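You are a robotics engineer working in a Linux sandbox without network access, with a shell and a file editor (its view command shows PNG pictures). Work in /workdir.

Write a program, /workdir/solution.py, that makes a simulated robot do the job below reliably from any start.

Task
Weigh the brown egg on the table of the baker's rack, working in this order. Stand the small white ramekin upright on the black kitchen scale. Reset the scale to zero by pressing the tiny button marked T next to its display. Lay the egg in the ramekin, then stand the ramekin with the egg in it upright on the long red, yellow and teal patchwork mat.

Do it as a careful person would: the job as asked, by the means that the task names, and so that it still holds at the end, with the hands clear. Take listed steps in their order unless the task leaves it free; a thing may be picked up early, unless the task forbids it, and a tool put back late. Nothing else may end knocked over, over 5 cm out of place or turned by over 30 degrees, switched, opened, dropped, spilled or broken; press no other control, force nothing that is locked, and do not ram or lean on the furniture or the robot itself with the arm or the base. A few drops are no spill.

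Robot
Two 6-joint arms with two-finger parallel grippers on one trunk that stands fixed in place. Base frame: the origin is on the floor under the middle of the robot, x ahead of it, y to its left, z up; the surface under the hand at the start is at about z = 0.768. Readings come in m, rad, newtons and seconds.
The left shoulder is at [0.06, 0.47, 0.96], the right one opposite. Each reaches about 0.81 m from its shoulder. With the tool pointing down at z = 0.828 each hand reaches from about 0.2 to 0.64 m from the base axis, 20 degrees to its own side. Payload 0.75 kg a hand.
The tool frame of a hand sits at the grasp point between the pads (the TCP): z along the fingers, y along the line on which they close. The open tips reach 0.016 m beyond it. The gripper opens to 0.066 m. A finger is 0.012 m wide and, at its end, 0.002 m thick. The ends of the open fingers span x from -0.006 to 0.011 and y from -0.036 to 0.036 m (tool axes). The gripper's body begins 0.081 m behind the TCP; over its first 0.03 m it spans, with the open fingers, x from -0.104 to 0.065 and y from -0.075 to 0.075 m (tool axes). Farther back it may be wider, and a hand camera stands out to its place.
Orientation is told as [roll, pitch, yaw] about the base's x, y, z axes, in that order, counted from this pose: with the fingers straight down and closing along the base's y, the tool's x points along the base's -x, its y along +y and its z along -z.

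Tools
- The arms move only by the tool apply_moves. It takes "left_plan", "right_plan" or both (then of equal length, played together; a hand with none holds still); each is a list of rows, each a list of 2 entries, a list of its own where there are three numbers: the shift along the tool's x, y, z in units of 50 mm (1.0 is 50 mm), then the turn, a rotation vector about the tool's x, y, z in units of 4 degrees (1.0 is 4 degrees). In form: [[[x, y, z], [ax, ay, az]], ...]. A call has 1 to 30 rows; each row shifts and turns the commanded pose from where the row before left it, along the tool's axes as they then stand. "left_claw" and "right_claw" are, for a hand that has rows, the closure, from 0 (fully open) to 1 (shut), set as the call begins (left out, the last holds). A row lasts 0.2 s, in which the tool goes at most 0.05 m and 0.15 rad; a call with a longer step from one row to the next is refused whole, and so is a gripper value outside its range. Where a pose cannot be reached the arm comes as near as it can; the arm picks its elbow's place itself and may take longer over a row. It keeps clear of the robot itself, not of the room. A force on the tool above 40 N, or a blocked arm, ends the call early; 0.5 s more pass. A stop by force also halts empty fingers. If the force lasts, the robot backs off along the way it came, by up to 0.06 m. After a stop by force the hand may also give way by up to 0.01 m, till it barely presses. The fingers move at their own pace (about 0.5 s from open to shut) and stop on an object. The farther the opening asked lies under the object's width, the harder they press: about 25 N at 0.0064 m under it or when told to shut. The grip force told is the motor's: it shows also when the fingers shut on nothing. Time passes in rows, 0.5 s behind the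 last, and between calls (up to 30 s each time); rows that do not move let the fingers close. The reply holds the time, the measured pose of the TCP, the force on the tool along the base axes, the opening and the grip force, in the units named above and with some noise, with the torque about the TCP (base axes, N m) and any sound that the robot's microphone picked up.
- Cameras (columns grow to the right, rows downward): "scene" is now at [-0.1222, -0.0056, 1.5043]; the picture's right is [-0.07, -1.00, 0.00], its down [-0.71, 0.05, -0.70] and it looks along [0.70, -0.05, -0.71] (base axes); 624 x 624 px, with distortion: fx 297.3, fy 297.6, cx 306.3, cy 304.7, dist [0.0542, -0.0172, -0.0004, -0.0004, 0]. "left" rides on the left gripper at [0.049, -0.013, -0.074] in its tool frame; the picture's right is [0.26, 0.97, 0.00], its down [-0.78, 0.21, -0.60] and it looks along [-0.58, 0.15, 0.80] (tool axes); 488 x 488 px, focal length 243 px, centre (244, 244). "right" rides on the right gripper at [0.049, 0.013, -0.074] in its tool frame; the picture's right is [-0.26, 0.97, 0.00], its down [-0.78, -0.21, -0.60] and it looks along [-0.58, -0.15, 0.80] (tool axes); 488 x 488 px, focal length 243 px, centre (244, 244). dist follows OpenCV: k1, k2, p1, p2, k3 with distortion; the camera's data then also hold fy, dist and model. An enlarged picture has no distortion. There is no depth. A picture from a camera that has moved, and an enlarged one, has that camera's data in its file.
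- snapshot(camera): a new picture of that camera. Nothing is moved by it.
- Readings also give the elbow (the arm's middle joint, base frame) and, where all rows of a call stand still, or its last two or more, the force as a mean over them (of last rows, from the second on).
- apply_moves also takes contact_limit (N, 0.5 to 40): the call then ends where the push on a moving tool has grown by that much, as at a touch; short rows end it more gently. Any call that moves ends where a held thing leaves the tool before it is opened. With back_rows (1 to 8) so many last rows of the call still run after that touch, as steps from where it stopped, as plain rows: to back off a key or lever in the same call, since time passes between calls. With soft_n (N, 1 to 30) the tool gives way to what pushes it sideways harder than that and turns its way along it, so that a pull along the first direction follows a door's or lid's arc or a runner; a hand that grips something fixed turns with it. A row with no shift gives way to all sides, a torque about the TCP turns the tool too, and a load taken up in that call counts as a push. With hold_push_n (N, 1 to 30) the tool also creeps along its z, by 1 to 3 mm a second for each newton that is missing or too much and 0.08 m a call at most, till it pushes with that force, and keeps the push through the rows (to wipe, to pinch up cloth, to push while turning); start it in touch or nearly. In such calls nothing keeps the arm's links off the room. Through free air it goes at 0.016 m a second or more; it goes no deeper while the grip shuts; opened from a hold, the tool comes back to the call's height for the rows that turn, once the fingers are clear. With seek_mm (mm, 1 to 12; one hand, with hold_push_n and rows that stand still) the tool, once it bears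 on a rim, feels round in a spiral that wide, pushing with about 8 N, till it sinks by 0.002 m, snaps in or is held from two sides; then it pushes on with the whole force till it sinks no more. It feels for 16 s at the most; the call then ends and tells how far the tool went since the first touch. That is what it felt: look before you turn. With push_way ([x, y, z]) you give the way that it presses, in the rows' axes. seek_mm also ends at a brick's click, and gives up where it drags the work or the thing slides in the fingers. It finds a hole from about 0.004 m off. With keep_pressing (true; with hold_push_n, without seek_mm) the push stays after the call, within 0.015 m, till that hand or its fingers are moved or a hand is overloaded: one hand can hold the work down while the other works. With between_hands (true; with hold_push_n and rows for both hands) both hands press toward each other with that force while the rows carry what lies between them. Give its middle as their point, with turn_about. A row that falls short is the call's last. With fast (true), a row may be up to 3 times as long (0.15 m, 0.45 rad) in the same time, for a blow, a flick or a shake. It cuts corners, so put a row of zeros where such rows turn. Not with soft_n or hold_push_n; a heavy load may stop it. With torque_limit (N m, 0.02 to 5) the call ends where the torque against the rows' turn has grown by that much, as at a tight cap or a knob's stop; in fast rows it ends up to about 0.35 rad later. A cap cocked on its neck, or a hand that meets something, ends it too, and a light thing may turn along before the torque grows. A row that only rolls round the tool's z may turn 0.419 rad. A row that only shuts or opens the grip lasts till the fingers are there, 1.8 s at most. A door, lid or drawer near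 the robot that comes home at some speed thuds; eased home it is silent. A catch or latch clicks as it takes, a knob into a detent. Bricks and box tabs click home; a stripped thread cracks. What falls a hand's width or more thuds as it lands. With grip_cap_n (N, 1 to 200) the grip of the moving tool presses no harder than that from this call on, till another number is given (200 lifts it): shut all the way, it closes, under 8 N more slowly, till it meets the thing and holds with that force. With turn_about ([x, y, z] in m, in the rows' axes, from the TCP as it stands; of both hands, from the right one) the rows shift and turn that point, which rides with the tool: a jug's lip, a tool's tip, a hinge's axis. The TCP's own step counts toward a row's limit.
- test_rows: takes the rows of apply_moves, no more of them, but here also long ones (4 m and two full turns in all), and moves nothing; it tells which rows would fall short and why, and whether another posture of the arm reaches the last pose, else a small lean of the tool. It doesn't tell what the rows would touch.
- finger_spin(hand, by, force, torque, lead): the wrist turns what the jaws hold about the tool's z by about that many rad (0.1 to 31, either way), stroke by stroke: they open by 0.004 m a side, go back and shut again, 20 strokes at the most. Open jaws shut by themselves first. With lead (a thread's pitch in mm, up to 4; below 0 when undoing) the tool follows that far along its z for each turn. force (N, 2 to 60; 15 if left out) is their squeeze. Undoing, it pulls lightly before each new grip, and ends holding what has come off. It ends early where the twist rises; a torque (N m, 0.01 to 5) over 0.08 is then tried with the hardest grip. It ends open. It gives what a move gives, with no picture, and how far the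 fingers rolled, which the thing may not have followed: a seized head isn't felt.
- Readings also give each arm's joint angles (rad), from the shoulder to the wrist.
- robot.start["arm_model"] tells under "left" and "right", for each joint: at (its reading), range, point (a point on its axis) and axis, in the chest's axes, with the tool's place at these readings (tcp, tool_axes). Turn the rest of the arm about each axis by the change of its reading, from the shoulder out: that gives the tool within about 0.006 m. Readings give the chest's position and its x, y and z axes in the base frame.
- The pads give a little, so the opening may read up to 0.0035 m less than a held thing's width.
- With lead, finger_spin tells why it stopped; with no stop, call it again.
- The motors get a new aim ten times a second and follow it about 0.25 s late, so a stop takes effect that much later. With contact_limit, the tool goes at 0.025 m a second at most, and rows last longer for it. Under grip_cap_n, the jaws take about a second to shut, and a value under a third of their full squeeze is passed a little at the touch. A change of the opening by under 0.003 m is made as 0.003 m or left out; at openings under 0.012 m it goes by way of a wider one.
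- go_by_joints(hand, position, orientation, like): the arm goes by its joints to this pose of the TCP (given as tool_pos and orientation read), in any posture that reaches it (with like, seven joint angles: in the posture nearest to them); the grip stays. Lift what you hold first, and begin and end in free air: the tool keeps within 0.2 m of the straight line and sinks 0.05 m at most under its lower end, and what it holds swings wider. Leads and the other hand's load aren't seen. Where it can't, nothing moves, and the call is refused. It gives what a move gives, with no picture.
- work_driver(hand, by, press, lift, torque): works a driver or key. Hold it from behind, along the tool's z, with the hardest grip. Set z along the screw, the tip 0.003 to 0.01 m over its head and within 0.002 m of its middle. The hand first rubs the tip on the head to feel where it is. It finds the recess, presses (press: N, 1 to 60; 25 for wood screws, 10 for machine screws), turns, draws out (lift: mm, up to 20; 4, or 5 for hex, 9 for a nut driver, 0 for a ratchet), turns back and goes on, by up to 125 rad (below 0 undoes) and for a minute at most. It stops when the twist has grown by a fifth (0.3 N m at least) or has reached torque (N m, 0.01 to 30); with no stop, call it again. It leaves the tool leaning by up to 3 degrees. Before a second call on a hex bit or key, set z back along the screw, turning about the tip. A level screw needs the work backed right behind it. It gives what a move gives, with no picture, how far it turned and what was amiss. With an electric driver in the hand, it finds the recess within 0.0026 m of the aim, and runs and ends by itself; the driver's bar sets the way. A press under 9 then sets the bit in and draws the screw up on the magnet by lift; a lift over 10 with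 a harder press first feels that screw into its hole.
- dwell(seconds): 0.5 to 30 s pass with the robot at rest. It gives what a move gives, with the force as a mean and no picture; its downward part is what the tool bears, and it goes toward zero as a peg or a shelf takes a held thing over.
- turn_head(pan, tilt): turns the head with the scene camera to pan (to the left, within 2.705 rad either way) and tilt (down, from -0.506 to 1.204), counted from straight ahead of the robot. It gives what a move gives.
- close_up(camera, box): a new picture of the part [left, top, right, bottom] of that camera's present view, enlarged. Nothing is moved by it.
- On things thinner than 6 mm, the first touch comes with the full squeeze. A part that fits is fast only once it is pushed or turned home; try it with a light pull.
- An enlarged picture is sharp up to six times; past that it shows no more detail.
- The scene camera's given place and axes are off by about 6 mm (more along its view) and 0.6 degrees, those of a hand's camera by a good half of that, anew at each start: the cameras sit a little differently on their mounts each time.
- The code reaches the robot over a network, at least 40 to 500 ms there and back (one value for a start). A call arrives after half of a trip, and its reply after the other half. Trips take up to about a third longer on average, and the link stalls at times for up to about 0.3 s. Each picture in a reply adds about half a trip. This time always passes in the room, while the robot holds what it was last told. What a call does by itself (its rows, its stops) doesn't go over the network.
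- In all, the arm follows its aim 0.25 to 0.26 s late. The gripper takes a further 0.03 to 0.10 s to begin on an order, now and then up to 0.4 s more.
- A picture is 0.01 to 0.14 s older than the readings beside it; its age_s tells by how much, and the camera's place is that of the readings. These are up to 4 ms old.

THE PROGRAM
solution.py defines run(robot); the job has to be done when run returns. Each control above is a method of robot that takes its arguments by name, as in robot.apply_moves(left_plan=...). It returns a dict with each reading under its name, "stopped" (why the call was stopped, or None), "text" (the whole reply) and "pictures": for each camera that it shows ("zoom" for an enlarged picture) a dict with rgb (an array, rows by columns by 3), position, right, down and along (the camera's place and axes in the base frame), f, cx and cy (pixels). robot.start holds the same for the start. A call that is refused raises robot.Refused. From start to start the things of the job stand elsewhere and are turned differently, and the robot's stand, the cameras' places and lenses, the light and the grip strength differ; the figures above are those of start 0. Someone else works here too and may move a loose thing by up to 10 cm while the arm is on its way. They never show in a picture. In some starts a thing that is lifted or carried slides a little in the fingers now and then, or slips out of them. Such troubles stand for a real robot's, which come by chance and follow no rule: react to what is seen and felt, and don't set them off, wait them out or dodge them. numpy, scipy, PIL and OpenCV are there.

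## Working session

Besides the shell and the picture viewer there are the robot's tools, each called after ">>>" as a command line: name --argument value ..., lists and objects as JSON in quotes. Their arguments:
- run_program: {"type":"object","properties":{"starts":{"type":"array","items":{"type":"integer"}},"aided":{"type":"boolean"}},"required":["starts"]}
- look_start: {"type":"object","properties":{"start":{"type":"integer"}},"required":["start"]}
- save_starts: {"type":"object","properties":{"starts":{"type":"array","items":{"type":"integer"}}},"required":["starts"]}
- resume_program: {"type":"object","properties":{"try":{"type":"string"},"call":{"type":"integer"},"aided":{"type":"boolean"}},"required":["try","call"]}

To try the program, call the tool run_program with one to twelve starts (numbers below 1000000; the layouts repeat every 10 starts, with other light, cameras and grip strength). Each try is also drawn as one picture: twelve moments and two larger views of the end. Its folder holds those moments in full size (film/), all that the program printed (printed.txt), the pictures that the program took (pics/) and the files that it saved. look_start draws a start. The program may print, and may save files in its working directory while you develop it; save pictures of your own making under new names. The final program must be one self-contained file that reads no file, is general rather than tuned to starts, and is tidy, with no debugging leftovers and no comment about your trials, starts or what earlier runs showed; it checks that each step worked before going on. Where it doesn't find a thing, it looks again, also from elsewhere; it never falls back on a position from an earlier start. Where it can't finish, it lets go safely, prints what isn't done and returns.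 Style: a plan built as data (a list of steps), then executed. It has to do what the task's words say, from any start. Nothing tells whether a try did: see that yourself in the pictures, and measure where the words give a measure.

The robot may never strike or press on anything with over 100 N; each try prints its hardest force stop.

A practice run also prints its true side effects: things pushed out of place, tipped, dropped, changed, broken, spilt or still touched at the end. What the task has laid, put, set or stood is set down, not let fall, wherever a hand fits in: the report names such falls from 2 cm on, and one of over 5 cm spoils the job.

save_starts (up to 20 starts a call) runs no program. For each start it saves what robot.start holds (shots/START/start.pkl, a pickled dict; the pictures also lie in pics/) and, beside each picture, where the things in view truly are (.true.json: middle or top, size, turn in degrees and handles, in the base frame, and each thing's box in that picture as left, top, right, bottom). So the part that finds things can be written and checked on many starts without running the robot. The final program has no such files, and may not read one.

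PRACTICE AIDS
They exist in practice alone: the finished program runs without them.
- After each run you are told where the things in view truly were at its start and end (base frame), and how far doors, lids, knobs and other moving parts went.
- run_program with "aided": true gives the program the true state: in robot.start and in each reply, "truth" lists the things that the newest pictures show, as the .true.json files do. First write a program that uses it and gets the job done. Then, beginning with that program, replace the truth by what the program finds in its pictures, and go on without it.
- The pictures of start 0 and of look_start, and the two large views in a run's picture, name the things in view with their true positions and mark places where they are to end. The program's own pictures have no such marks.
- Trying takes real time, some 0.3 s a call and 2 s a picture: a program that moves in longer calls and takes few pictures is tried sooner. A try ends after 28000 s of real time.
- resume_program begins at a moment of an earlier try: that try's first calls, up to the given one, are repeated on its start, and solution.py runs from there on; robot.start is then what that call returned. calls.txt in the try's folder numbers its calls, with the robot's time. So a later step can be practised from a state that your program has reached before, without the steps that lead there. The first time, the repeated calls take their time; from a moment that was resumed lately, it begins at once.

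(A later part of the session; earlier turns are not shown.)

```bash
cd /workdir; cat src/3_arm.py src/4_scene.py
```

```text
# ---------------------------------------------------------------------------- moving

def finger(opening, side):
    """Points on the outside of one finger, in the tool's axes."""
    return np.array([[x, side * (opening / 2 + y), TIP[2] - back]
                     for back in (0, 0.004, 0.008, 0.012, 0.016, 0.022, 0.035, 0.05)
                     for x in (-0.003 - 0.336 * back, TIP[0], 0.007 + 0.206 * back)
                     for y in (0.05 * back, 0.0014 + 0.43 * back)])


def knuckle(opening, side):
    profile = [(-0.02, -0.035), (0.024, -0.037), (0.031, -0.045), (0.031, -0.06), (0.02, -0.081), (-0.03, -0.081)]
    return np.array([[x, side * (opening / 2 + y), z] for x, z in profile for y in (0.004, 0.027)])


GRIPPER_BODY = np.vstack([grid([-0.03, 0.03], np.linspace(-0.075, 0.075, 5), [-0.081, -0.11]),
                          grid([0.065], [-0.028, 0.002], [-0.074, -0.095]),
                          grid([-0.104, -0.06], [-0.022, 0.022], [-0.09, -0.14]),
                          grid([-0.035, 0.035], [-0.035, 0.035], [-0.16, -0.23])])


def gripper(opening):
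    parts = [part(opening, side) for part in (finger, knuckle) for side in (-1, 1)]
    return np.vstack(parts + [GRIPPER_BODY])


class Arm:
    """An arm whose soft joints trail their command and read a little wrong.

    A joint sticks until its command is ahead by some play, so the commands lead the path.
    error holds the offsets of the six joints and a shift, from the read pose to the true one.
    """
    play = np.array([2.7, 22, 6.5, 2.5, 3.7, 3.5]) / 1000

    def __init__(self, robot, side):
        self.robot, self.side, self.reply = robot, side, robot.start
        model = robot.start["arm_model"][side]
        points = np.array(model["point"] + [model["tcp"]]) + robot.start["chest position"]
        self.shoulder = points[1]
        self.upper, self.fore, self.hand = length(points[[3, 5, 7]] - points[[1, 3, 5]])
        self.error = np.zeros(9)
        self.bias = np.zeros(6)
        self.squeeze = FULL_SQUEEZE
        self.command = self.reading = self.read(robot.start)
        self.shoulder_end = self.joints(self.reading)[1] + model["range"][1][1] - model["at"][1]

    def read(self, reply):
        angles = Rotation.from_euler("xyz", reply[self.side + "_orientation"])
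        return Pose(np.array(reply[self.side + "_tool_pos"]), angles.as_matrix() @ pointing(0, 0))

    def place(self, joints):
        waist, shoulder, elbow = joints[:3]
        upper = turn(waist * Z) @ turn(shoulder * Y)
        fore = upper @ turn(elbow * Y)
        hand = fore @ turn(joints[3] * Z) @ turn(joints[4] * Y) @ turn(joints[5] * Z)
        links = self.upper * upper + self.fore * fore + self.hand * hand
        return Pose(self.shoulder + links[:, 2], hand)

    def joints(self, pose):
        wrist = pose.p - self.hand * pose.R[:, 2] - self.shoulder
        cosine = (wrist @ wrist - self.upper ** 2 - self.fore ** 2) / (2 * self.upper * self.fore)
        elbow = np.arccos(np.clip(cosine, -1, 1))
        shoulder = (np.arctan2(length(wrist[:2]), wrist[2])
                    - np.arctan2(self.fore * np.sin(elbow), self.upper + self.fore * np.cos(elbow)))
        hand = (turn(heading(wrist) * Z) @ turn((shoulder + elbow) * Y)).T @ pose.R
        return np.array([heading(wrist), shoulder, elbow, heading(hand[:, 2]),
                         np.arccos(np.clip(hand[2, 2], -1, 1)), np.arctan2(hand[2, 1], -hand[2, 0])])

    def true_pose(self, error):
        return self.place(self.joints(self.reading) + error[:6]).shifted(error[6:])

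    def joints_for(self, pose):
        """What the joints will read when the tool truly stands at the pose."""
        return self.joints(pose.shifted(-self.error[6:])) - self.error[:6]

    @property
    def pose(self):
        return self.true_pose(self.error)

    @property
    def opening(self):
        return self.reply[self.side + "_gripper_width"]

    def strain(self, pose):
        """A cost that soars as the elbow or the wrist straightens or a joint nears its end."""
        _, shoulder, elbow, roll, pitch, spin = self.joints_for(pose)
        room = np.maximum([self.shoulder_end + 0.01 - shoulder, elbow, pitch], 0.002)
        return (np.sum((np.array([0.05, 0.75, 0.4]) / room) ** [2, 4, 4])
                + (pitch / 1.9) ** 8 + (roll / 1.9) ** 8 + (spin / 2.3) ** 8)

    def sag(self, joints):
        """How far the joints rest from their command when friction holds nothing."""
        _, shoulder, elbow, _, pitch, _ = joints
        return self.bias + [0, 0.005 + 0.027 * np.sin(shoulder), 0.0075, 0,
                            0.0036 * np.sin(shoulder + elbow + pitch), 0]

    def send(self, commands, opening=None):
        """Run the commanded poses as rows. A call that ends early raises Trouble."""
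        rows = []
        for command in commands:
            for pose in between(self.command, command, 0.048, 0.145):
                step = self.command.inverse() @ pose
                rows.append([(step.p / 0.05).tolist(), (turn_vector(step.R) / (4 * DEG)).tolist()])
                self.command = pose
        options = {"grip_cap_n": self.squeeze}
        if opening is not None:
            options[self.side + "_claw"] = float(np.clip(1 - opening / OPEN, 0, 1))
        for first in range(0, len(rows), 30):
            self.reply = self.robot.apply_moves(**{self.side + "_plan": rows[first:first + 30]}, **options)
            self.reading = self.read(self.reply)
            reason = self.reply["stopped"] or next((key for key in self.reply if "out of reach" in key), None)
            if reason:
                joints = self.joints(self.reading)
                self.command = self.place(joints - self.sag(joints))
                raise Trouble(f"the {self.side} arm stopped: {reason}")

    def follow(self, path, opening=None, learn=True):
        """Go along a path of true poses, and come to rest with the joints amid their play."""
        joints = self.joints(self.reading)
        lead = self.joints(self.command) - joints + self.sag(joints)
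        commands = []
        for pose in path:
            step = self.joints_for(pose) - joints
            if joints[4] + step[4] < min(0.12, joints[4] - 0.01):
                raise Trouble("the wrist would straighten on the way")
            joints = joints + step
            lead = np.clip(lead + step * self.play / 0.0012, -self.play, self.play)
            commands.append(self.place(joints - self.sag(joints) + lead))
        self.send(commands + commands[-1:] * 3 + [self.place(joints - self.sag(joints))], opening)
        if learn:
            miss = np.clip(self.joints(self.reading) - joints, -0.006, 0.006)
            self.bias += 0.35 * miss * (abs(lead) == self.play)

    def go(self, goal, step=0.02, opening=None, learn=True):
        self.follow(between(self.pose, goal, step, 5 * step), opening, learn)

    def settle(self, goal, tolerance, step=0.02, opening=None):
        """Go to the goal, and mend what is left over."""
        self.go(goal, step, opening)
        for _ in range(4):
            if length(self.pose.p - goal.p) < tolerance:
                return
            self.go(Pose(goal.p, self.pose.R), 0.004)
        if length(self.pose.p - goal.p) > tolerance + 0.004:
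            raise Trouble("the hand doesn't get to its place")

    def realign(self, goal):
        """Command a pose in free air outright; at first and after a stop, the command is only guessed."""
        self.bias[:] = 0
        joints = self.joints_for(goal)
        self.command = self.place(joints - self.sag(joints))
        angles = Rotation.from_matrix(self.command.R @ pointing(0, 0).T).as_euler("xyz")
        self.reply = self.robot.go_by_joints(hand=self.side, position=self.command.p.tolist(),
                                             orientation=angles.tolist(),
                                             like=list(self.robot.start[self.side + "_joint angles"]))
        self.reading = self.read(self.reply)
        if self.reply["stopped"]:
            raise Trouble(f"the {self.side} arm stopped: {self.reply['stopped']}")

    def shut(self):
        """Shut the fingers, and return the opening that they come to."""
        self.send([self.command], 0)
        return self.opening


# ---------------------------------------------------------------------------- keeping track

def spread(shift, height, tilt, yaw):
    return np.array([shift, shift, height, tilt, tilt, yaw])


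JOINT_SPREAD = np.array([0.5, 0.5, 0.5, 2.0, 2.0, 2.0]) * DEG
HAND_SPREAD = np.r_[JOINT_SPREAD, 0.015, 0.012, 0.004]
TABLE_AREA = grid(np.arange(0.2, 0.9, 0.004), np.arange(-0.55, 0.55, 0.004))


def finger_edges(opening):
    """Points along the edges of both fingertips, and the way that each edge runs."""
    points, ways = [], []
    for side in (-1, 1):
        front, back = (np.array([x, side * opening / 2, TIP[2]]) for x in (0.007, -0.0029))
        for start, way in [(front, back - front), (back, 0.02 * np.array([-0.336, side * 0.087, -1])),
                           (front + side * 0.0014 * Y, 0.02 * np.array([0.206, side * 0.429, -1]))]:
            points += [start + share * way for share in np.linspace(0.15, 0.85, 12)]
            ways += [unit(way)] * 12
    return np.array(points), np.array(ways)


class Scene:
    """Where the things are. One Kalman filter joins their poses and the hand's error.

    A held thing has the pose grip in the tool's axes; an egg in the ramekin has the pose
    nested in the ramekin's.
    """

    def __init__(self, robot, arm):
        self.robot, self.arm = robot, arm
        self.scale, self.ramekin, self.egg = self.things = [Scale(), Ramekin(), Egg()]
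        self.mat, self.rack = Mat(), Rack()
        self.held = self.grip = self.nested = self.head = None
        self.told_mount = self.mount = (arm.reading.inverse()
                                        @ View.told_pose(robot.start["pictures"][arm.side]))
        self.mount_agreement, self.darkest = 0.4, np.inf
        self.head_gains, self.hand_gains = white_balance(robot.start["pictures"]["scene"]), np.ones(3)
        self.tried = []
        self.doubt = np.diag(np.r_[HAND_SPREAD, np.ones(18)] ** 2)
        self.looked_from = arm.joints(arm.reading)

    def slot(self, thing):
        first = 9 + 6 * self.things.index(thing)
        return slice(first, first + 6)

    def others(self, thing):
        return [other for other in (self.ramekin, self.egg) if other is not thing and other.pose]

    @property
    def missing(self):
        return [thing for thing in [self.mat, self.rack] + self.things if not thing.pose]

    def carry_along(self):
        if self.held:
            self.held.pose = self.arm.pose @ self.grip
        if self.nested and self.ramekin.pose:
            self.egg.pose = self.ramekin.pose @ self.nested

    def relocate(self, thing, pose, shift):
        """Take a new pose for a thing, good to about shift, and forget what was known of it."""
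        thing.pose, slot = pose, self.slot(thing)
        height, tilt = (0.0005, 0.003) if thing.lies_level(pose) else (0.0015, 0.1)
        self.doubt[slot] = self.doubt[:, slot] = 0
        self.doubt[slot, slot] = np.diag(spread(shift, height, tilt, thing.yaw_spread) ** 2)
        if thing is self.egg and self.over_ramekin(pose.p):
            self.nested = Pose(NEST, self.ramekin.pose.R.T @ pose.R)
        self.carry_along()

    def distrust_hand(self):
        self.doubt[:9, :9] += np.diag((HAND_SPREAD / 2) ** 2)

    # What stands on what.

    def floors(self, thing, pose):
        """The heights at which a thing may rest, highest first, each with a test of the place."""
        if thing is self.ramekin and not thing.lies_level(pose):
            return [(TABLE_Z + RAMEKIN_R * np.sin(pose.lean), lambda point: True)]
        floors = [(TABLE_Z, lambda point: True)]
        if thing is not self.scale:
            if self.mat.pose:
                floors.append((self.mat.rests_at, lambda point: self.mat.margin(point) > -RAMEKIN_R))
            if self.scale.pose:
                floors.append((self.scale.rests_at, lambda point: self.scale.margin(point) > 0))
        if thing is self.egg and self.ramekin.pose:
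            floors.append((self.ramekin.pose(NEST)[2] - EGG_B, self.over_ramekin))
        return [(height + thing.rests_at - TABLE_Z, test) for height, test in floors[::-1]]

    def over_ramekin(self, point):
        return self.ramekin.pose and length(flat(point - self.ramekin.pose(NEST))) < 0.015

    def rested(self, thing, pose, eye=None):
        """The pose at which the thing rests on something: right below, or as seen from the eye."""
        eye = pose.p + Z if eye is None else eye
        for height, test in self.floors(thing, pose):
            point = eye + (pose.p - eye) * (height - eye[2]) / (pose.p[2] - eye[2])
            if test(point):
                return Pose(point, turn(pose.yaw * Z) if thing.lies_level(pose) else pose.R)

    def release(self):
        """Note that the held thing has come to rest right below the hand."""
        self.carry_along()
        thing, self.held = self.held, None
        self.relocate(thing, self.rested(thing, thing.pose), 0.004)

    # The head camera.

    def aim_head(self, pan):
        self.robot.turn_head(pan=pan, tilt=0.85)
        self.head = View(self.robot.snapshot(camera="scene")["pictures"]["scene"], self.head_gains)

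    def head_view(self, point, zoom):
        size = np.array(self.head.free.shape[::-1])
        half = size.min() / zoom / 2
        centre = np.clip(self.head.pixels(point), half, size - half)
        box = np.r_[centre - half, centre + half].round().astype(int).tolist()
        return View(self.robot.close_up(camera="scene", box=box)["pictures"]["zoom"], self.head_gains)

    def overview(self):
        return self.head_view(np.array([0.52, 0, TABLE_Z]), 1.8)

    def find_furniture(self, view, things):
        for thing in things:
            sighting = thing.find(view)
            thing.pose = sighting.pose if sighting else thing.pose

    def survey(self):
        """Find the things anew. The scale, the ramekin or the egg has no pose afterwards if it isn't seen."""
        self.find_furniture(self.overview(), [self.mat, self.rack])
        view_at = lru_cache()(lambda y: self.head_view(np.array([0.5, y, TABLE_Z]), 3.1))
        for thing in self.things:
            if thing is self.egg and self.ramekin.pose and self.check_nest(self.head_view(self.ramekin.pose.p, 6)):
                break
            if not any(self.confirm(thing, view) or self.search(thing, view)
                       for view in map(view_at, (0.12, -0.25, 0.4))):
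                thing.pose = None

    def check_nest(self, view):
        """Whether the egg is in the ramekin."""
        if self.ramekin.looks_filled(view):
            self.nested = self.nested or Pose(NEST, turn(np.pi / 2 * Y))
            self.carry_along()
        elif self.nested:
            self.nested = self.egg.pose = None
        return self.nested

    def confirm(self, thing, view):
        """Whether the thing is still where it was thought to be."""
        if not thing.pose:
            return False
        others, slot = self.others(thing), self.slot(thing)
        sighting = thing.refine(view, thing.pose, spread(0.006, 0.006, 0.01, 0.1), others)
        self.doubt[slot, slot] += np.diag(spread(0.002, 0, 0, 0.01) ** 2)
        return (thing.credible(view, sighting, others) and sighting.support > 0.6
                and length(sighting.pose.p - thing.pose.p) < 0.008)

    def search(self, thing, view, shift=0.005):
        """Look for the thing all over the table."""
        area = TABLE_AREA
        if self.rack.pose:
            points = np.c_[area, np.full(len(area), TABLE_Z + 0.02)]
            area = area[(self.rack.distance(points) > 0) & (self.rack.table_margin(points) > -0.02)]
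        sighting = thing.search(view, area, self.others(thing) if thing is self.egg else ())
        if sighting:
            self.relocate(thing, self.rested(thing, sighting.pose, view.camera.p), shift)
        return sighting

    def check_on(self, base):
        """Look at the scale or the mat past the arm, and note it if it clearly stands elsewhere."""
        if base is self.mat:
            sighting = base.find(self.overview())
            if sighting and length(sighting.pose.p - base.pose.p) > 0.02:
                base.pose = sighting.pose
            return
        view = self.head_view(base.pose.p, 3.1)
        sighting = base.search(view, TABLE_AREA[length(TABLE_AREA - base.pose.p[:2]) < 0.16])
        if sighting and sighting.support > 0.85:
            pose = self.rested(base, sighting.pose, view.camera.p)
            if length(pose.p - base.pose.p) > 0.02:
                self.relocate(base, pose, 0.005)

    def display_reads_zero(self):
        """True or False, or None if the display can't be read."""
        view = self.head_view(self.scale.pose.p, 6)
        sighting = self.scale.track(view, 0.02, spread(0.02, 0.001, 0.001, 0.1))
        return sighting and self.scale.reads_zero(view, sighting.pose)

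    # The hand camera.

    def hand_picture(self, box=None):
        side = self.arm.side
        picture = (self.robot.close_up(camera=side, box=box)["pictures"]["zoom"] if box
                   else self.robot.snapshot(camera=side)["pictures"][side])
        self.arm.reading = View.told_pose(picture) @ self.told_mount.inverse()
        return picture

    def calibrate(self):
        """Fit the camera's place on the gripper to the open fingertips, dark against the robot's platform.

        A lit face can be as light as the platform, so each pixel counts at its darkest so far.
        """
        picture = self.hand_picture([110, 70, 370, 330])
        self.hand_gains = white_balance(picture)
        view = View(picture, self.hand_gains, self.told_mount)
        view.rgb = self.darkest = np.minimum(self.darkest, 120 * view.rgb / np.median(view.rgb))
        points, ways = finger_edges(OPEN)
        middles = np.repeat([finger(OPEN, side).mean(0) for side in (-1, 1)], len(points) // 2, 0)
        ground, change = tinted(0.65 * np.median(view.rgb), (-2, 2), (-2, 2)), np.zeros(6)
        for reach in (36, 24, 14, 8, 4, 3):
            camera = self.told_mount.nudged(change)
            pixels = view.pixels(points, camera)
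            normals = unit(view.pixels(points + 0.001 * ways, camera) - pixels)[:, ::-1] * [1, -1]
            normals *= np.sign(np.sum(normals * (view.pixels(middles, camera) - pixels), 1))[:, None]
            pixels, found = find_edges(view, pixels, normals, reach, ground)
            edges = Edges(points[found], pixels[found], normals[found])

            def misses(values):
                return edges.misses(view, Pose(np.zeros(3)), self.told_mount.nudged(values))

            change, _ = robust_fit(misses, change, np.diag(9 / spread(0.004, 0.004, 0.007, 0.007) ** 2), reach / 3)
        agreement = np.sum(abs(misses(change)) < 1.5) / len(points)
        if agreement > self.mount_agreement:
            self.mount, self.mount_agreement = self.told_mount.nudged(change), agreement
        return agreement > 0.94

    def hand_view(self):
        view = View(self.hand_picture(), self.hand_gains, self.mount)
        for side, part in product((-1, 1), (finger, knuckle)):
            view.cover(part(self.arm.opening, side))
        view.camera = self.arm.pose @ self.mount
        self.carry_along()
        return view

    def search_by_hand(self):
        view = self.hand_view()
        self.find_furniture(view, [thing for thing in (self.mat, self.rack) if not thing.pose])
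        for thing in self.things:
            if not thing.pose and self.search(thing, view, 0.02) and thing is self.ramekin:
                self.check_nest(view)

    def look(self, reach=0.035):
        """Take a picture with the hand camera, learn from it, and return the things that it shows."""
        view = self.hand_view()
        joints = self.arm.joints(self.arm.reading)
        drift = min(0.03 + 0.4 * length(joints - self.looked_from), 0.5) * np.r_[JOINT_SPREAD, [0.003] * 3]
        self.doubt[:9, :9] += np.diag(drift ** 2)
        self.looked_from = joints
        seen = [self.held] if self.held and self.check_grip(view) else []
        for thing in self.things:
            if thing is not self.held and not (thing is self.egg and self.nested) and self.locate(thing, view, reach):
                seen.append(thing)
                view.camera = self.arm.pose @ self.mount
        return seen

    def check_grip(self, view):
        sighting = self.held.track(view, 0.012, spread(0.006, 0.006, 0.15, 0.15), self.others(self.held))
        if sighting:
            self.grip = self.arm.pose.inverse() @ sighting.pose
            self.carry_along()
        return sighting

    def hangs(self, thing, stand):
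        """Whether a thing that was let go at the pose stand has risen with the hand."""
        view, loose = self.hand_view(), spread(0.008, 0.008, 0.15, 0.15)
        sightings = [thing.refine(view, pose, loose) for pose in (stand, self.arm.pose @ self.grip)]
        sighting = thing.surest([s for s in sightings if thing.credible(view, s, ())])
        return sighting and sighting.pose.p[2] > stand.p[2] + 0.006

    def locate(self, thing, view, reach):
        turns = np.sqrt(np.diag(self.doubt)[self.slot(thing)][3:] + 0.04 ** 2)
        sighting = thing.track(view, reach, np.r_[[0.02] * 3, turns], self.others(thing))
        if not sighting:
            return False
        if sighting.pose.R[:, 0] @ thing.pose.R[:, 0] < 0:
            thing.pose = Pose(thing.pose.p, thing.pose.R @ turn(np.pi * Z))
        if not self.fuse(thing, view, sighting.pose):
            self.relocate(thing, self.rested(thing, sighting.pose), 0.03)
            return self.fuse(thing, view, sighting.pose)
        return True

    def fuse(self, thing, view, seen):
        """Correct the hand and the things by one sighting, unless that would be too big a surprise."""
        slot = self.slot(thing)
        points, normals = thing.outline(view, seen)
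        clear = thing.unhidden(view, seen(points), self.others(thing))
        edges = Edges(points[clear], view.pixels(seen(points[clear])), normals[clear])

        def misses(values):
            camera = self.arm.true_pose(self.arm.error + values[:9]) @ self.mount
            return edges.misses(view, thing.pose.nudged(values[slot]), camera) / 3

        information = np.linalg.inv(self.doubt)
        change, known = robust_fit(misses, np.zeros(len(information)), information, 1000)
        if change @ information @ change > 25:
            return False
        self.doubt = np.linalg.inv(known)
        self.arm.error += change[:9]
        for each in self.things:
            each.pose = each.pose and each.pose.nudged(change[self.slot(each)])
        self.carry_along()
        return True

    # Room to move.

    def crowding(self, points, berth, spared=()):
        """A cost that soars as a cloud of points comes nearer than berth to anything."""
        spared = [*spared, self.held]
        if self.nested and self.ramekin in spared:
            spared.append(self.egg)
        ground = TABLE_Z + MAT_H * (self.mat.margin(points) > -RAMEKIN_R if self.mat.pose else 0)
        gaps = [points[..., 2] - ground] + ([self.rack.distance(points) - 0.006] if self.rack.pose else [])
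        gaps += [thing.distance(points) for thing in self.things if thing.pose and thing not in spared]
        return sum((berth / np.maximum(gap.min(-1), 0.001)) ** 3 for gap in gaps)

    def effort(self, pose, opening, spared=()):
        """The cost of working at a pose, with room to rise from it. What was tried before costs more."""
        points = pose(np.vstack([gripper(opening), GRIPPER_BODY + 0.025 * pose.R[2] - 0.025 * Z]))
        again = sum(np.exp(-(length(pose.p - old.p) / 0.03) ** 2) * max(pose.R[:, 1] @ old.R[:, 1], 0) ** 12
                    for old in self.tried)
        return self.arm.strain(pose) + self.crowding(points, 0.009, spared) + 6 * again

    def standoff(self, goal):
        """A pose back from the goal, to look from; nearer where the shelf is in the way."""
        poses = [goal.shifted(0.025 * Z - back * goal.R[:, 2]) for back in (0.05, 0.04, 0.03, 0.025)]
        return next((pose for pose in poses if self.rack.distance(pose(GRIPPER_BODY)).min() > 0.025), poses[-1])

    def route(self, goal, berth):
        """The easiest of some paths to the goal, each rising just enough to keep a berth."""
        arm, start = self.arm, self.arm.pose
        shape = np.vstack([gripper(arm.opening)] + ([self.grip(self.held.hull[::5])] if self.held else []))
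        middle, lifts = start.toward(goal, 0.5), np.arange(0, 0.1, 0.004)
        dip = min(start.p[2], goal.p[2]) - middle.p[2]
        detours = np.vstack([np.zeros(3), dip * Z, circle(0.06, dip, 6), circle(0.13, dip, 6)])
        by_joints = arm.place((arm.joints_for(start) + arm.joints_for(goal)) / 2).R
        routes = []
        for detour, axes in product(detours, [middle.R] if self.held is self.ramekin else [middle.R, by_joints]):
            via = Pose(middle.p + detour, axes)
            path = [start] + between(start, via, 0.018, 0.12) + between(via, goal, 0.018, 0.12)
            costs = np.array([self.crowding(pose(shape) + lifts[:, None, None] * Z, berth) for pose in path])
            least = lifts[(costs + 2 * lifts / berth).argmin(1)]
            apart = abs(np.subtract.outer(*[np.arange(len(path))] * 2))
            rise = (least - 0.012 * apart).max(1)
            path = [pose.shifted(height * Z) for pose, height in zip(path, rise)]
            worst = max(arm.strain(pose) + self.crowding(pose(shape), berth / 2) for pose in path[1:])
            jerk = abs(np.diff([arm.joints_for(pose) for pose in path], axis=0)).max()
            routes.append((worst + (jerk / 0.6) ** 4 + 100 * rise.max() + 15 * length(flat(detour)), path))
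            if routes[-1][0] < 1.5 + arm.strain(start) + arm.strain(goal):
                break
        cost, path = min(routes, key=lambda route: route[0])
        if cost > 200:
            raise Trouble("there is no free way")
        return between(start, path[0], 0.01, 0.1) + path[1:-1] + between(path[-1], goal, 0.01, 0.1)
```

```bash
cd /workdir; cat src/5_job.py src/6_plan.py; cat build.sh dev/trace.py dev/run2.py dev/corrupt.py dev/tr.sh
```

```text
# ---------------------------------------------------------------------------- doing

PARKING = {"left": Pose(np.array([0.25, 0.33, 0.99]), pointing(-30 * DEG, 0)),
           "right": Pose(np.array([0.25, -0.42, 1.02]), pointing(0, 0))}
FINGERTIP_VIEWS = [Pose(np.array([0.02, 0.16, 0.95]) - 0.03 * turn(azimuth * Z) @ X, pointing(azimuth, -15 * DEG))
                   for azimuth in np.array([-95, -15, -175, -55]) * DEG]
LOOKOUTS = [Pose(np.array([0.37, y, 0.95]), pointing(azimuth * DEG, tilt * DEG))
            for y, azimuth, tilt in [(0.28, 0, 10), (0.12, -10, 10), (0.08, -80, 25)]]
WALL_R = (RAMEKIN_R + RAMEKIN_INNER_R) / 2
EGG_HOLD = TIP - 0.007 * Z
EGG_FORCE = 10
EGG_SKEW = 25 * DEG


def cheapest(options, what, last=None):
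    """The best of some (cost, pose) pairs, unless even that is too hard. It stays near the last choice."""
    if last:
        options = [(cost + 3 * pose.angle_to(last) ** 2, pose) for cost, pose in options]
    cost, pose = min(options, key=lambda option: option[0], default=(np.inf, None))
    if cost > 150:
        raise Trouble(f"there is no way to {what}")
    return pose


def close_by(pose, other):
    return length(pose.p - other.p) < 0.02 and pose.angle_to(other) < 20 * DEG


def holding(axes, point, at):
    """The tool pose with these axes that brings a point of the tool to a place."""
    return Pose(at - axes @ point, axes)


class Job:
    def __init__(self, robot):
        self.arm, self.spare = Arm(robot, "left"), Arm(robot, "right")
        self.scene = Scene(robot, self.arm)
        self.scale, self.ramekin, self.egg = self.scene.things
        self.prepared = False
        self.taken_from = None
        self.presses = 0
        self.tared = self.weighed = False

    def prepare(self):
        self.spare.go(PARKING["right"], 0.035)
        self.arm.realign(self.arm.pose)
        for pose in FINGERTIP_VIEWS:
            self.arm.go(pose, 0.035, OPEN)
            if self.scene.calibrate():
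                break
        self.arm.go(PARKING["left"], 0.035)
        self.scene.aim_head(0.0)
        self.prepared = True

    # How far the job has got.

    def take_stock(self):
        """Find everything, if need be from other places, and read the scale."""
        scene = self.scene
        scene.survey()
        for pan in (0.3, -0.3, 0.0):
            if scene.missing:
                scene.aim_head(pan)
                scene.survey()
        if scene.missing:
            for pose in LOOKOUTS:
                if scene.missing:
                    self.travel(pose, OPEN)
                    scene.search_by_hand()
            self.park()
        if scene.missing:
            raise Trouble(f"the {scene.missing[0].name} isn't found")
        if self.ramekin_on_scale() and self.presses and not self.weighed:
            zero = scene.display_reads_zero()
            if scene.nested:
                self.weighed = self.tared and zero is not True
            else:
                self.tared = zero is True

    def ramekin_on_scale(self):
        spot = self.scale.pose.local(self.ramekin.pose.p) - PAN
        return self.weighed or abs(spot[:2]).max() < PAN_HALF - RAMEKIN_R

    def scale_tared(self):
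        return self.tared

    def egg_weighed(self):
        return self.weighed and self.scene.nested

    def ramekin_on_mat(self):
        return self.scene.mat.margin(self.ramekin.pose.p) > 0.005

    # Moves that all steps share.

    def outward(self, point):
        return heading(point - self.arm.shoulder)

    def travel(self, goal, opening=None):
        self.arm.follow(self.scene.route(goal, 0.011 if self.scene.held else 0.02), opening)

    def park(self):
        self.travel(PARKING["left"])

    def see(self, thing):
        """Look at a thing with the hand camera, and return how far it is from where it was thought.

        A full hand follows a thing that has been moved; an empty one leaves it to a new survey.
        """
        scene = self.scene
        place, before = thing.pose.p, self.arm.pose.local(thing.pose.p)
        seen = thing in scene.look() or (scene.held and thing in scene.look(0.12))
        if not seen or (not scene.held and length(thing.pose.p - place) > 0.02):
            raise Trouble(f"the {thing.name} isn't where it was")
        return length(self.arm.pose.local(thing.pose.p) - before)

    def close_in(self, thing, options, opening, height):
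        """Bring the hand to a height above the best pose that options gives, and return that pose."""
        what = f"get at the {thing.name}"
        goal = cheapest(options(), what)
        try:
            for _ in range(4):
                self.travel(self.scene.standoff(goal), OPEN)
                self.see(thing)
                last, goal = goal, cheapest(options(), what, goal)
                offset = goal.p - thing.pose.p
                if close_by(goal, last):
                    self.arm.settle(goal.shifted(height * Z), 0.003, opening=opening)
                    if self.see(thing) < 0.008:
                        return Pose(thing.pose.p + offset, goal.R)
            raise Trouble(f"the {thing.name} doesn't stay put")
        finally:
            self.scene.tried.append(goal)

    def take(self, thing, force, widths):
        """Shut the fingers, lift a little, and make sure that the thing came along."""
        arm, scene = self.arm, self.scene
        self.taken_from = thing.pose
        arm.squeeze = force
        arm.shut()
        scene.held, scene.grip = thing, arm.pose.inverse() @ thing.pose
        if widths[0] < arm.opening < widths[1]:
            arm.settle(arm.pose.shifted(0.014 * Z), 0.004, 0.005)
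        if not widths[0] < arm.opening < widths[1]:
            self.let_go()
            raise Trouble(f"the {thing.name} isn't in the fingers")
        scene.look()

    def let_go(self, slack=0.007):
        """Open no wider than needed, sparing an egg beside the finger, and draw the hand up."""
        arm, scene = self.arm, self.scene
        beside_egg = scene.held is self.ramekin and scene.nested
        low = arm.pose.shifted(0.002 * self.off_wall(arm.pose) if beside_egg else 0)
        stand = arm.pose @ scene.grip
        scene.release()
        arm.go(low, opening=np.clip(arm.opening + slack, 0.015, OPEN), learn=False)
        arm.squeeze = FULL_SQUEEZE
        if beside_egg:
            self.waggle_free(low, stand)
        arm.go(low.shifted(0.03 * Z), 0.006)

    def waggle_free(self, low, stand):
        """Rise a little. If the ramekin comes along, a finger is wedged beside the egg, and is waggled out."""
        arm, scene = self.arm, self.scene
        for _ in range(4):
            arm.go(low.shifted(0.018 * Z), 0.006)
            if not scene.hangs(self.ramekin, stand):
                return
            tips = low.shifted(0.009 * Z) @ Pose(TIP)
            for angle in np.array([0, 10, -10, 10, -10, 0]) * DEG:
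                arm.go(tips @ Pose(np.zeros(3), turn(angle * Y)) @ Pose(-TIP), 0.01, learn=False)
        scene.held = self.ramekin
        raise Trouble("the ramekin sticks to the fingers")

    def placings(self, grip, places, spared):
        """Ways to bring a held thing to any of the (cost, point) places, keeping its lean to the tool."""
        level = grip.inverse()
        azimuth = heading(np.cross(level.R[:, 1], Z))
        for (cost, point), swing in product(places, np.arange(-45, 46, 15) * DEG):
            pose = Pose(point, turn((self.outward(point) + swing - azimuth) * Z)) @ level
            yield cost + swing ** 2 + self.scene.effort(pose, 0.02, spared), pose

    # After trouble.

    def put_down(self, where_it_was):
        """Set down what is held, where it was taken or else right below."""
        arm, scene, thing = self.arm, self.scene, self.scene.held
        if where_it_was:
            self.travel((self.taken_from @ scene.grip.inverse()).shifted(0.014 * Z))
        scene.carry_along()
        drop = thing.pose.p - scene.rested(thing, thing.pose).p
        arm.go(arm.pose.shifted(-drop - 0.002 * Z), 0.004, learn=False)
        self.let_go()

    def withdraw(self):
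        """Draw the hand back from the rack without a plan, as when there seems to be no free way."""
        pose = self.arm.pose
        clear = pose.shifted(np.clip(TABLE_Z + 0.1 - pose.p[2], 0, 0.03) * Z)
        self.arm.go(clear, 0.008, learn=False)
        back = clear.p + 0.06 * unit(flat(self.arm.shoulder - pose.p))
        self.arm.go(Pose(back, pose.toward(PARKING["left"], 0.15).R), 0.015, learn=False)

    def recover(self, refused):
        """Get the hand empty and parked."""
        arm, scene = self.arm, self.scene
        scene.distrust_hand()
        for attempt in range(4):
            try:
                if scene.held and arm.shut() < 0.003:
                    self.let_go()
                if scene.held:
                    self.put_down(where_it_was=attempt == 0)
                if attempt or arm.pose.p[2] < TABLE_Z + 0.07:
                    self.withdraw()
                if length(arm.pose.p - PARKING["left"].p) > 0.1:
                    self.park()
                arm.realign(PARKING["left"])
                return
            except (Trouble, refused) as trouble:
                print("While making room:", trouble)

    # The ramekin.

    def places_on(self, base):
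        """Where the ramekin may stand on the scale or on the mat, as (cost, point) pairs."""
        if base is self.scale:
            spots = np.vstack([np.zeros(3), circle(0.015, count=4)])
            return [(60 * length(spot), base.pose(PAN + spot)) for spot in spots]
        spots = base.pose(grid(np.arange(-0.19, 0.2, 0.01), [-0.012, 0, 0.012], [0]))
        spots = spots[np.argsort(length(spots - self.arm.shoulder))[:18]]
        return [((0.028 / max(base.margin(spot), 0.001)) ** 4, spot) for spot in spots]

    def rim_grasp(self, azimuth, tilt, side, depth):
        axes = pointing(azimuth - self.ramekin.pose.yaw, tilt)
        wall = side * WALL_R * axes[:, 1] + (RAMEKIN_H - depth / 2) * Z
        return self.ramekin.pose @ holding(axes, TIP - depth / 2 / np.cos(tilt) * Z, wall)

    def off_wall(self, pose):
        """The way along the closing line that leads out of the ramekin."""
        return unit((pose.p - self.ramekin.pose.p) @ pose.R[:, 1] * pose.R[:, 1])

    def rim_grasps(self, places, depth):
        """Grasps of the wall, costed for the places too; with the egg inside, those beside the egg are best."""
        ramekin = self.ramekin
        for tilt, side in product(np.arange(0, 46, 5) * DEG, (-1, 1)):
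            grip = self.rim_grasp(0, tilt, side, depth).inverse() @ ramekin.pose
            later = min(cost for cost, _ in self.placings(grip, places, [ramekin]))
            for swing in np.arange(-100, 101, 10) * DEG:
                pose = self.rim_grasp(self.outward(ramekin.pose.p) + swing, tilt, side, depth)
                cost = later + swing ** 2 / 2 + 2 * tilt ** 2 + self.scene.effort(pose, 0.03, [ramekin])
                if self.scene.nested:
                    gap = self.egg.distance(pose(finger(0.012, -side))).min()
                    cost += (max(0.002 - gap, 0) / 0.0012) ** 2
                yield cost, pose

    def take_ramekin(self, bound_for):
        arm, scene, ramekin = self.arm, self.scene, self.ramekin
        places = self.places_on(getattr(scene, bound_for))
        depth, opening, tolerance = (0.011, 0.021, 0.0015) if scene.nested else (0.018, 0.032, 0.003)
        grasp = self.close_in(ramekin, lambda: self.rim_grasps(places, depth), opening, 0.032)
        arm.settle(grasp.shifted((depth + 0.006) * Z), tolerance, 0.004)
        arm.go(grasp, 0.003, learn=False)
        self.take(ramekin, FULL_SQUEEZE, (0.003, 0.014))
        if scene.grip.local(TIP)[2] > RAMEKIN_H - 0.0035:
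            raise Trouble("the fingers have too little of the rim")

    def stand_ramekin(self, on):
        arm, scene, base = self.arm, self.scene, getattr(self.scene, on)

        def choose(last):
            options = self.placings(scene.grip, self.places_on(base), [])
            return cheapest(options, f"stand the ramekin on the {on}", last)

        goal = choose(None)
        for _ in range(4):
            self.travel(goal.shifted(0.014 * Z))
            scene.check_on(base)
            scene.look()
            last, goal = goal, choose(goal)
            if close_by(goal, last):
                break
        else:
            raise Trouble(f"the {on} doesn't stay put")
        arm.settle(goal.shifted(0.008 * Z), 0.003, 0.01)
        arm.go(goal.shifted(-0.004 * Z), 0.003, learn=False)
        self.let_go(0.007 if scene.nested else 0.02)

    # The button.

    def button_touches(self):
        button = self.scale.pose(BUTTON)
        for swing, tilt in product(np.arange(-60, 61, 15) * DEG, np.arange(0, 31, 5) * DEG):
            pose = holding(pointing(self.outward(button) + swing, tilt), TIP, button)
            yield swing ** 2 + 8 * tilt ** 2 + self.scene.effort(pose, 0, [self.scale]), pose

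    def press_tare(self):
        arm = self.arm
        touch = self.close_in(self.scale, self.button_touches, 0.05, 0.02)
        arm.shut()
        arm.settle(touch.shifted(0.006 * Z), 0.0012, 0.005)
        self.presses += 1
        arm.go(touch.shifted(-0.011 * min(self.presses, 4) * Z), 0.003, learn=False)
        arm.go(touch.shifted(0.025 * Z), 0.008, learn=False)

    # The egg.

    def egg_releases(self, grip):
        """Ways to hold the egg in the ramekin's mouth. It is as long as that is wide, so it must slant."""
        nest = self.ramekin.pose.p + NEST
        for swing, tilt in product(np.arange(-45, 46, 15) * DEG, np.arange(-20, 46, 5) * DEG):
            pose = holding(pointing(self.outward(nest) + swing, tilt), grip.p, nest)
            slant = np.arcsin(abs((pose @ grip).R[2, 0]))
            cost = ((slant - 45 * DEG) / (8 * DEG)) ** 2 + 4 * swing ** 2 + 2 * tilt ** 2
            yield cost + self.scene.effort(pose, 0.05, [self.ramekin, self.egg]), pose

    def egg_grasps(self):
        """Across the egg's waist if that can be reached, else askew, in order to fetch it nearer."""
        egg = self.egg
        far = length(egg.pose.p - self.arm.shoulder) > 0.74
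        for tilt in (np.arange(40, 61, 2.5) if far else np.arange(0, 61, 5)) * DEG:
            grip = holding(pointing(0, tilt), EGG_HOLD, np.zeros(3)).inverse()
            later = min(cost for cost, _ in self.egg_releases(grip))
            for skew, short in product(np.arange(-180, 180, 7.5) * DEG, (0, 0.003, 0.006) if far else (0,)):
                if abs(wrap(egg.pose.yaw + skew - self.outward(egg.pose.p))) < 100 * DEG:
                    askew, stagger = abs(wrap(skew, np.pi)), abs(np.sin(2 * skew))
                    hold = EGG_HOLD + (short - 0.004 * stagger * np.sin(tilt)) * Z + short / 2 * X
                    pose = holding(pointing(egg.pose.yaw + skew, tilt), hold, egg.pose.p)
                    cost = 8 * stagger ** 2 + (short / 0.0015) ** 2 + (later if askew < EGG_SKEW else 20)
                    yield cost + 2 * tilt ** 2 + self.scene.effort(pose, OPEN, [egg]), pose

    def take_egg(self):
        for _ in range(3):
            grasp = self.close_in(self.egg, self.egg_grasps, OPEN, 0.025)
            self.arm.settle(grasp, 0.002, 0.005)
            self.scene.look()
            self.take(self.egg, EGG_FORCE, (0.034, 0.061))
            if self.arm.opening < 2 * EGG_B + 0.004:
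                return
            self.fetch_egg()
        raise Trouble("the egg can't be taken by its waist")

    def egg_berths(self):
        """Ways to lay the held egg on a free part of the table, end-on to the arm."""
        scene, grip = self.scene, self.scene.grip
        level = turn(-self.egg.pose.yaw * Z) @ self.arm.pose.R
        level = turn(np.cross((level @ grip.R)[:, 0], X)) @ level
        spots = np.c_[TABLE_AREA, np.full(len(TABLE_AREA), self.egg.rests_at)][::7]
        room = np.min([scene.rack.table_margin(spots), scene.rack.distance(spots) - 0.02,
                       -self.scale.margin(spots), -scene.mat.margin(spots) - RAMEKIN_R + 0.02], 0)
        costs = ((0.05 / np.maximum(room, 0.001)) ** 4 + ((length(spots - self.arm.shoulder) - 0.63) / 0.03) ** 2
                 + 10 * length(spots - self.egg.pose.p))
        for i, swing, end, roll in product(np.argsort(costs)[:40:4], np.arange(-45, 46, 15) * DEG, (0, np.pi),
                                           np.arange(-30, 31, 15) * DEG):
            axes = turn((self.outward(spots[i]) + swing + end) * Z) @ turn(roll * X) @ level
            pose = holding(axes, grip.p, spots[i])
            yield costs[i] + 8 * swing ** 2 + roll ** 2 + scene.effort(pose, OPEN), pose

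    def fetch_egg(self):
        goal = cheapest(self.egg_berths(), "lay the egg down nearer")
        self.travel(goal.shifted(0.012 * Z))
        self.arm.go(goal.shifted(-0.002 * Z), 0.003, learn=False)
        self.let_go(0.02)

    def egg_over_ramekin(self, axes):
        """The pose with the held egg in the ramekin's mouth and the fingertips just above the rim.

        Opened inside the ramekin, the fingers would wedge.
        """
        pose = holding(axes, self.scene.grip.p, self.ramekin.pose(NEST))
        lowest = pose(gripper(self.arm.opening))[:, 2].min()
        return pose.shifted((self.ramekin.pose.p[2] + RAMEKIN_H - lowest) * Z)

    def lay_egg(self):
        arm = self.arm
        for _ in range(3):
            axes = cheapest(self.egg_releases(self.scene.grip), "lay the egg in the ramekin").R
            self.travel(self.egg_over_ramekin(axes).shifted(0.032 * Z))
            if self.see(self.ramekin) < 0.015:
                break
        arm.settle(self.egg_over_ramekin(axes).shifted(0.022 * Z), 0.0015, 0.008)
        self.see(self.ramekin)
        if not self.ramekin_on_scale():
            raise Trouble("the ramekin has left the scale")
        arm.settle(self.egg_over_ramekin(axes), 0.002, 0.003)
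        self.scene.look()
        self.let_egg_go()

    def let_egg_go(self):
        """Open a little, rise, and open wider. Fingers that can't are wedged in the ramekin, and try again."""
        arm = self.arm
        low, opening = arm.pose, arm.opening + 0.007
        self.scene.release()
        for _ in range(4):
            arm.go(low, opening=opening, learn=False)
            arm.go(low.shifted(0.014 * Z), 0.005)
            arm.go(arm.pose, opening=opening + 0.01, learn=False)
            if arm.opening > opening + 0.008:
                break
            opening = min(arm.opening, opening) - 0.004
            arm.go(low, 0.004, learn=False)
        arm.squeeze = FULL_SQUEEZE
        arm.go(low.shifted(0.03 * Z), 0.006)


# ---------------------------------------------------------------------------- the plan

class Step(NamedTuple):
    words: str
    actions: list
    done: Callable


PLAN = [
    Step("stand the ramekin on the scale",
         [(Job.take_ramekin, "scale"), (Job.stand_ramekin, "scale")], Job.ramekin_on_scale),
    Step("reset the scale to zero",
         [(Job.press_tare,)], Job.scale_tared),
    Step("lay the egg in the ramekin",
         [(Job.take_egg,), (Job.lay_egg,)], Job.egg_weighed),
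    Step("stand the ramekin with the egg on the mat",
         [(Job.take_ramekin, "mat"), (Job.stand_ramekin, "mat")], Job.ramekin_on_mat),
]
ROUNDS = 14


def run(robot):
    """Look, do the first step that isn't done, and look again, until all are done."""
    job = Job(robot)
    undone = PLAN
    for rounds_left in reversed(range(ROUNDS)):
        try:
            if not job.prepared:
                job.prepare()
            job.take_stock()
            undone = list(dropwhile(lambda step: step.done(job), PLAN))
            if not undone or not rounds_left:
                break
            print("Next:", undone[0].words)
            for action, *arguments in undone[0].actions:
                action(job, *arguments)
            job.park()
        except (Trouble, robot.Refused) as trouble:
            print("Trouble:", trouble)
            job.recover(robot.Refused)
    print("Not done: " + "; ".join(step.words for step in undone) if undone else "All steps are done.")
#!/bin/sh
# usage: build.sh [dev run file]
cd /workdir
if [ -n "$1" ]; then cat src/*.py dev/log.py "$1" > solution.py; else cat src/*.py > solution.py; fi
python3 -m py_compile solution.py
np.set_printoptions(suppress=True, linewidth=200, precision=1)
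def _wrap(cls, name, after):
    f = getattr(cls, name)
    def g(self, *a, **k):
        t0 = time.process_time()
        r = f(self, *a, **k); after(self, r, time.process_time() - t0, *a, **k); return r
    setattr(cls, name, g)
def _n(robot): return robot.i if isinstance(robot, Replay) else len(robot.log) - 1
_out = open('trace.txt', 'w')
def say(*a): print(*a, file=_out, flush=True)
def _follow(s, r, dt, path, *a, **k):
    g = path[-1]
    say(_n(s.robot), s.side[0], 'move', len(path), g.p * 1000, 'miss', (s.pose.p - g.p) * 1000, 'q', ((s.joints(s.reading) - s.joints_for(g)) * 1000).round(), 'F', s.reply[s.side + '_force'], 'w', s.opening, 't', s.reply['time'])
_wrap(Arm, 'follow', _follow)
_wrap(Arm, 'shut', lambda s, r, dt, *a: say(_n(s.robot), 'grip', s.squeeze, r, s.reply['left_finger_force']))
def _show(t): return f"{t.name} {t.pose.p * 1000} y{t.pose.yaw / DEG:.0f} t{np.arccos(np.clip(t.pose.R[2, 2], -1, 1)) / DEG:.0f}" if t.pose else t.name + ' none'
_wrap(Scene, 'look', lambda s, r, dt, *a: say(_n(s.robot), f'look {dt:.1f}s', [_show(t) for t in r], 'e', s.arm.error[:6] / DEG, s.arm.error[6:] * 1000, (s.grip.p * 1000, round(s.grip.local(TIP)[2] * 1000, 1)) if s.held else ''))
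_wrap(Scene, 'survey', lambda s, r, dt, *a: say(_n(s.robot), f'survey {dt:.1f}s', [_show(t) for t in s.things + [s.mat, s.rack]]))
_wrap(Scene, 'calibrate', lambda s, r, dt: say(_n(s.robot), 'calibrate', r, round(s.mount_agreement, 2), (s.mount.p - s.told_mount.p) * 1000))
_wrap(Scene, 'display_reads_zero', lambda s, r, dt: say(_n(s.robot), 'zero?', r))
_wrap(Scene, 'route', lambda s, r, dt, g, b: say(f'  route {dt:.1f}s top', round(max(p.p[2] for p in r), 3)))
_cheapest = cheapest
def cheapest(options, what, last=None):
    t0 = time.process_time(); options = list(options); r = _cheapest(options, what, last)
    say(f'  choose {time.process_time() - t0:.1f}s c{min(c for c, p in options if p is r):.1f} az', round(heading(np.cross(r.R[:, 1], Z)) / DEG), 'tilt', round(np.arccos(-r.R[2, 2]) / DEG), 'q', _arm[0].joints_for(r).round(2).tolist())
    return r
_arm = []
_wrap(Scene, 'hangs', lambda s, r, dt, *a: say(_n(s.robot), 'hangs?', r))
_wrap(Job, '__init__', lambda s, r, dt, *a: _arm.insert(0, s.arm))
_wrap(Scene, 'check_on', lambda s, r, dt, b: say(_n(s.robot), 'check', _show(b)))
def _filled(s, r, dt, view):
    crown = np.vstack([circle(radius, NEST[2] + 0.01) for radius in (0.006, 0.011, 0.016)])
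    wall = circle(RAMEKIN_R, RAMEKIN_H / 2)
    wall = wall[np.argsort(length(s.pose(wall) - view.camera.p))[:20]]
    crown, wall = (tones(view.colours(view.pixels(s.pose(points))))[1] for points in (crown, wall))
    say('  filled', r, round(float(np.percentile(crown, 75) - np.median(wall)), 3))
_wrap(Ramekin, 'looks_filled', _filled)
_run = run
import builtins
def print(*a, **k):
    builtins.print(*a, **k)
    if 'file' not in k: builtins.print('##', *a, file=_out, flush=True)
def run(robot):
    if not isinstance(robot, Replay): robot = Logged(robot)
    try: _run(robot)
    finally:
        if isinstance(robot, Logged): robot.save()

def _corrupt(step, k, names):
    action, *args = PLAN[step].actions[k]
    state = []
    def g(job, *a):
        if not state:
            state.append(1); sc = job.scene
            rng = np.random.default_rng(int(abs(sc.robot.start['left_tool_pos'][0]) * 1e4) + 10 * step + k)
            things = [getattr(sc, n) for n in names]
            for _ in range(200):
                d = rng.uniform(0.025, 0.1) * turn(rng.uniform(0, 7) * Z) @ X
                p = things[0].pose.p + d
                ok = sc.rack.distance(p + .02 * Z) > .05 and sc.rack.table_margin(p) > .04
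                if names[0] == 'scale': ok = ok and sc.mat.margin(p - .085 * Y) < -RAMEKIN_R and (sc.held is not sc.ramekin or sc.scale.margin(sc.ramekin.pose.p - d) < -.04)
                elif names[0] in ('ramekin', 'egg'): ok = ok and sc.scale.margin(p) < -.04 and sc.mat.margin(p) < -RAMEKIN_R - .04
                if ok: break
            for t in things: t.pose = t.pose.shifted(d)
            print('CORRUPT', names, d * 1000)
        return action(job, *a)
    PLAN[step].actions[k] = (g, *args)
_corrupt(0, 0, ['ramekin']); _corrupt(0, 1, ['scale']); _corrupt(1, 0, ['scale', 'ramekin'])
_corrupt(2, 0, ['egg']); _corrupt(2, 1, ['scale', 'ramekin']); _corrupt(3, 1, ['mat'])
#!/bin/sh
# compact trace: tr.sh run [from-call]
awk -v from=${2:-0} '{ if ($1 ~ /^[0-9]+$/) n=$1; if (n+0>=from) print }' $1/trace.txt | grep -v '  route' | sed -E "s/ +/ /g; s/\[ /[/g; s/ \]/]/g; s/ q \[[^]]*\] F/ F/; s/array//g; s/'//g; s/ l move [0-9]+//; s/, mat .*//; s/ t [0-9.]+$//" | cut -c1-${3:-200}
```

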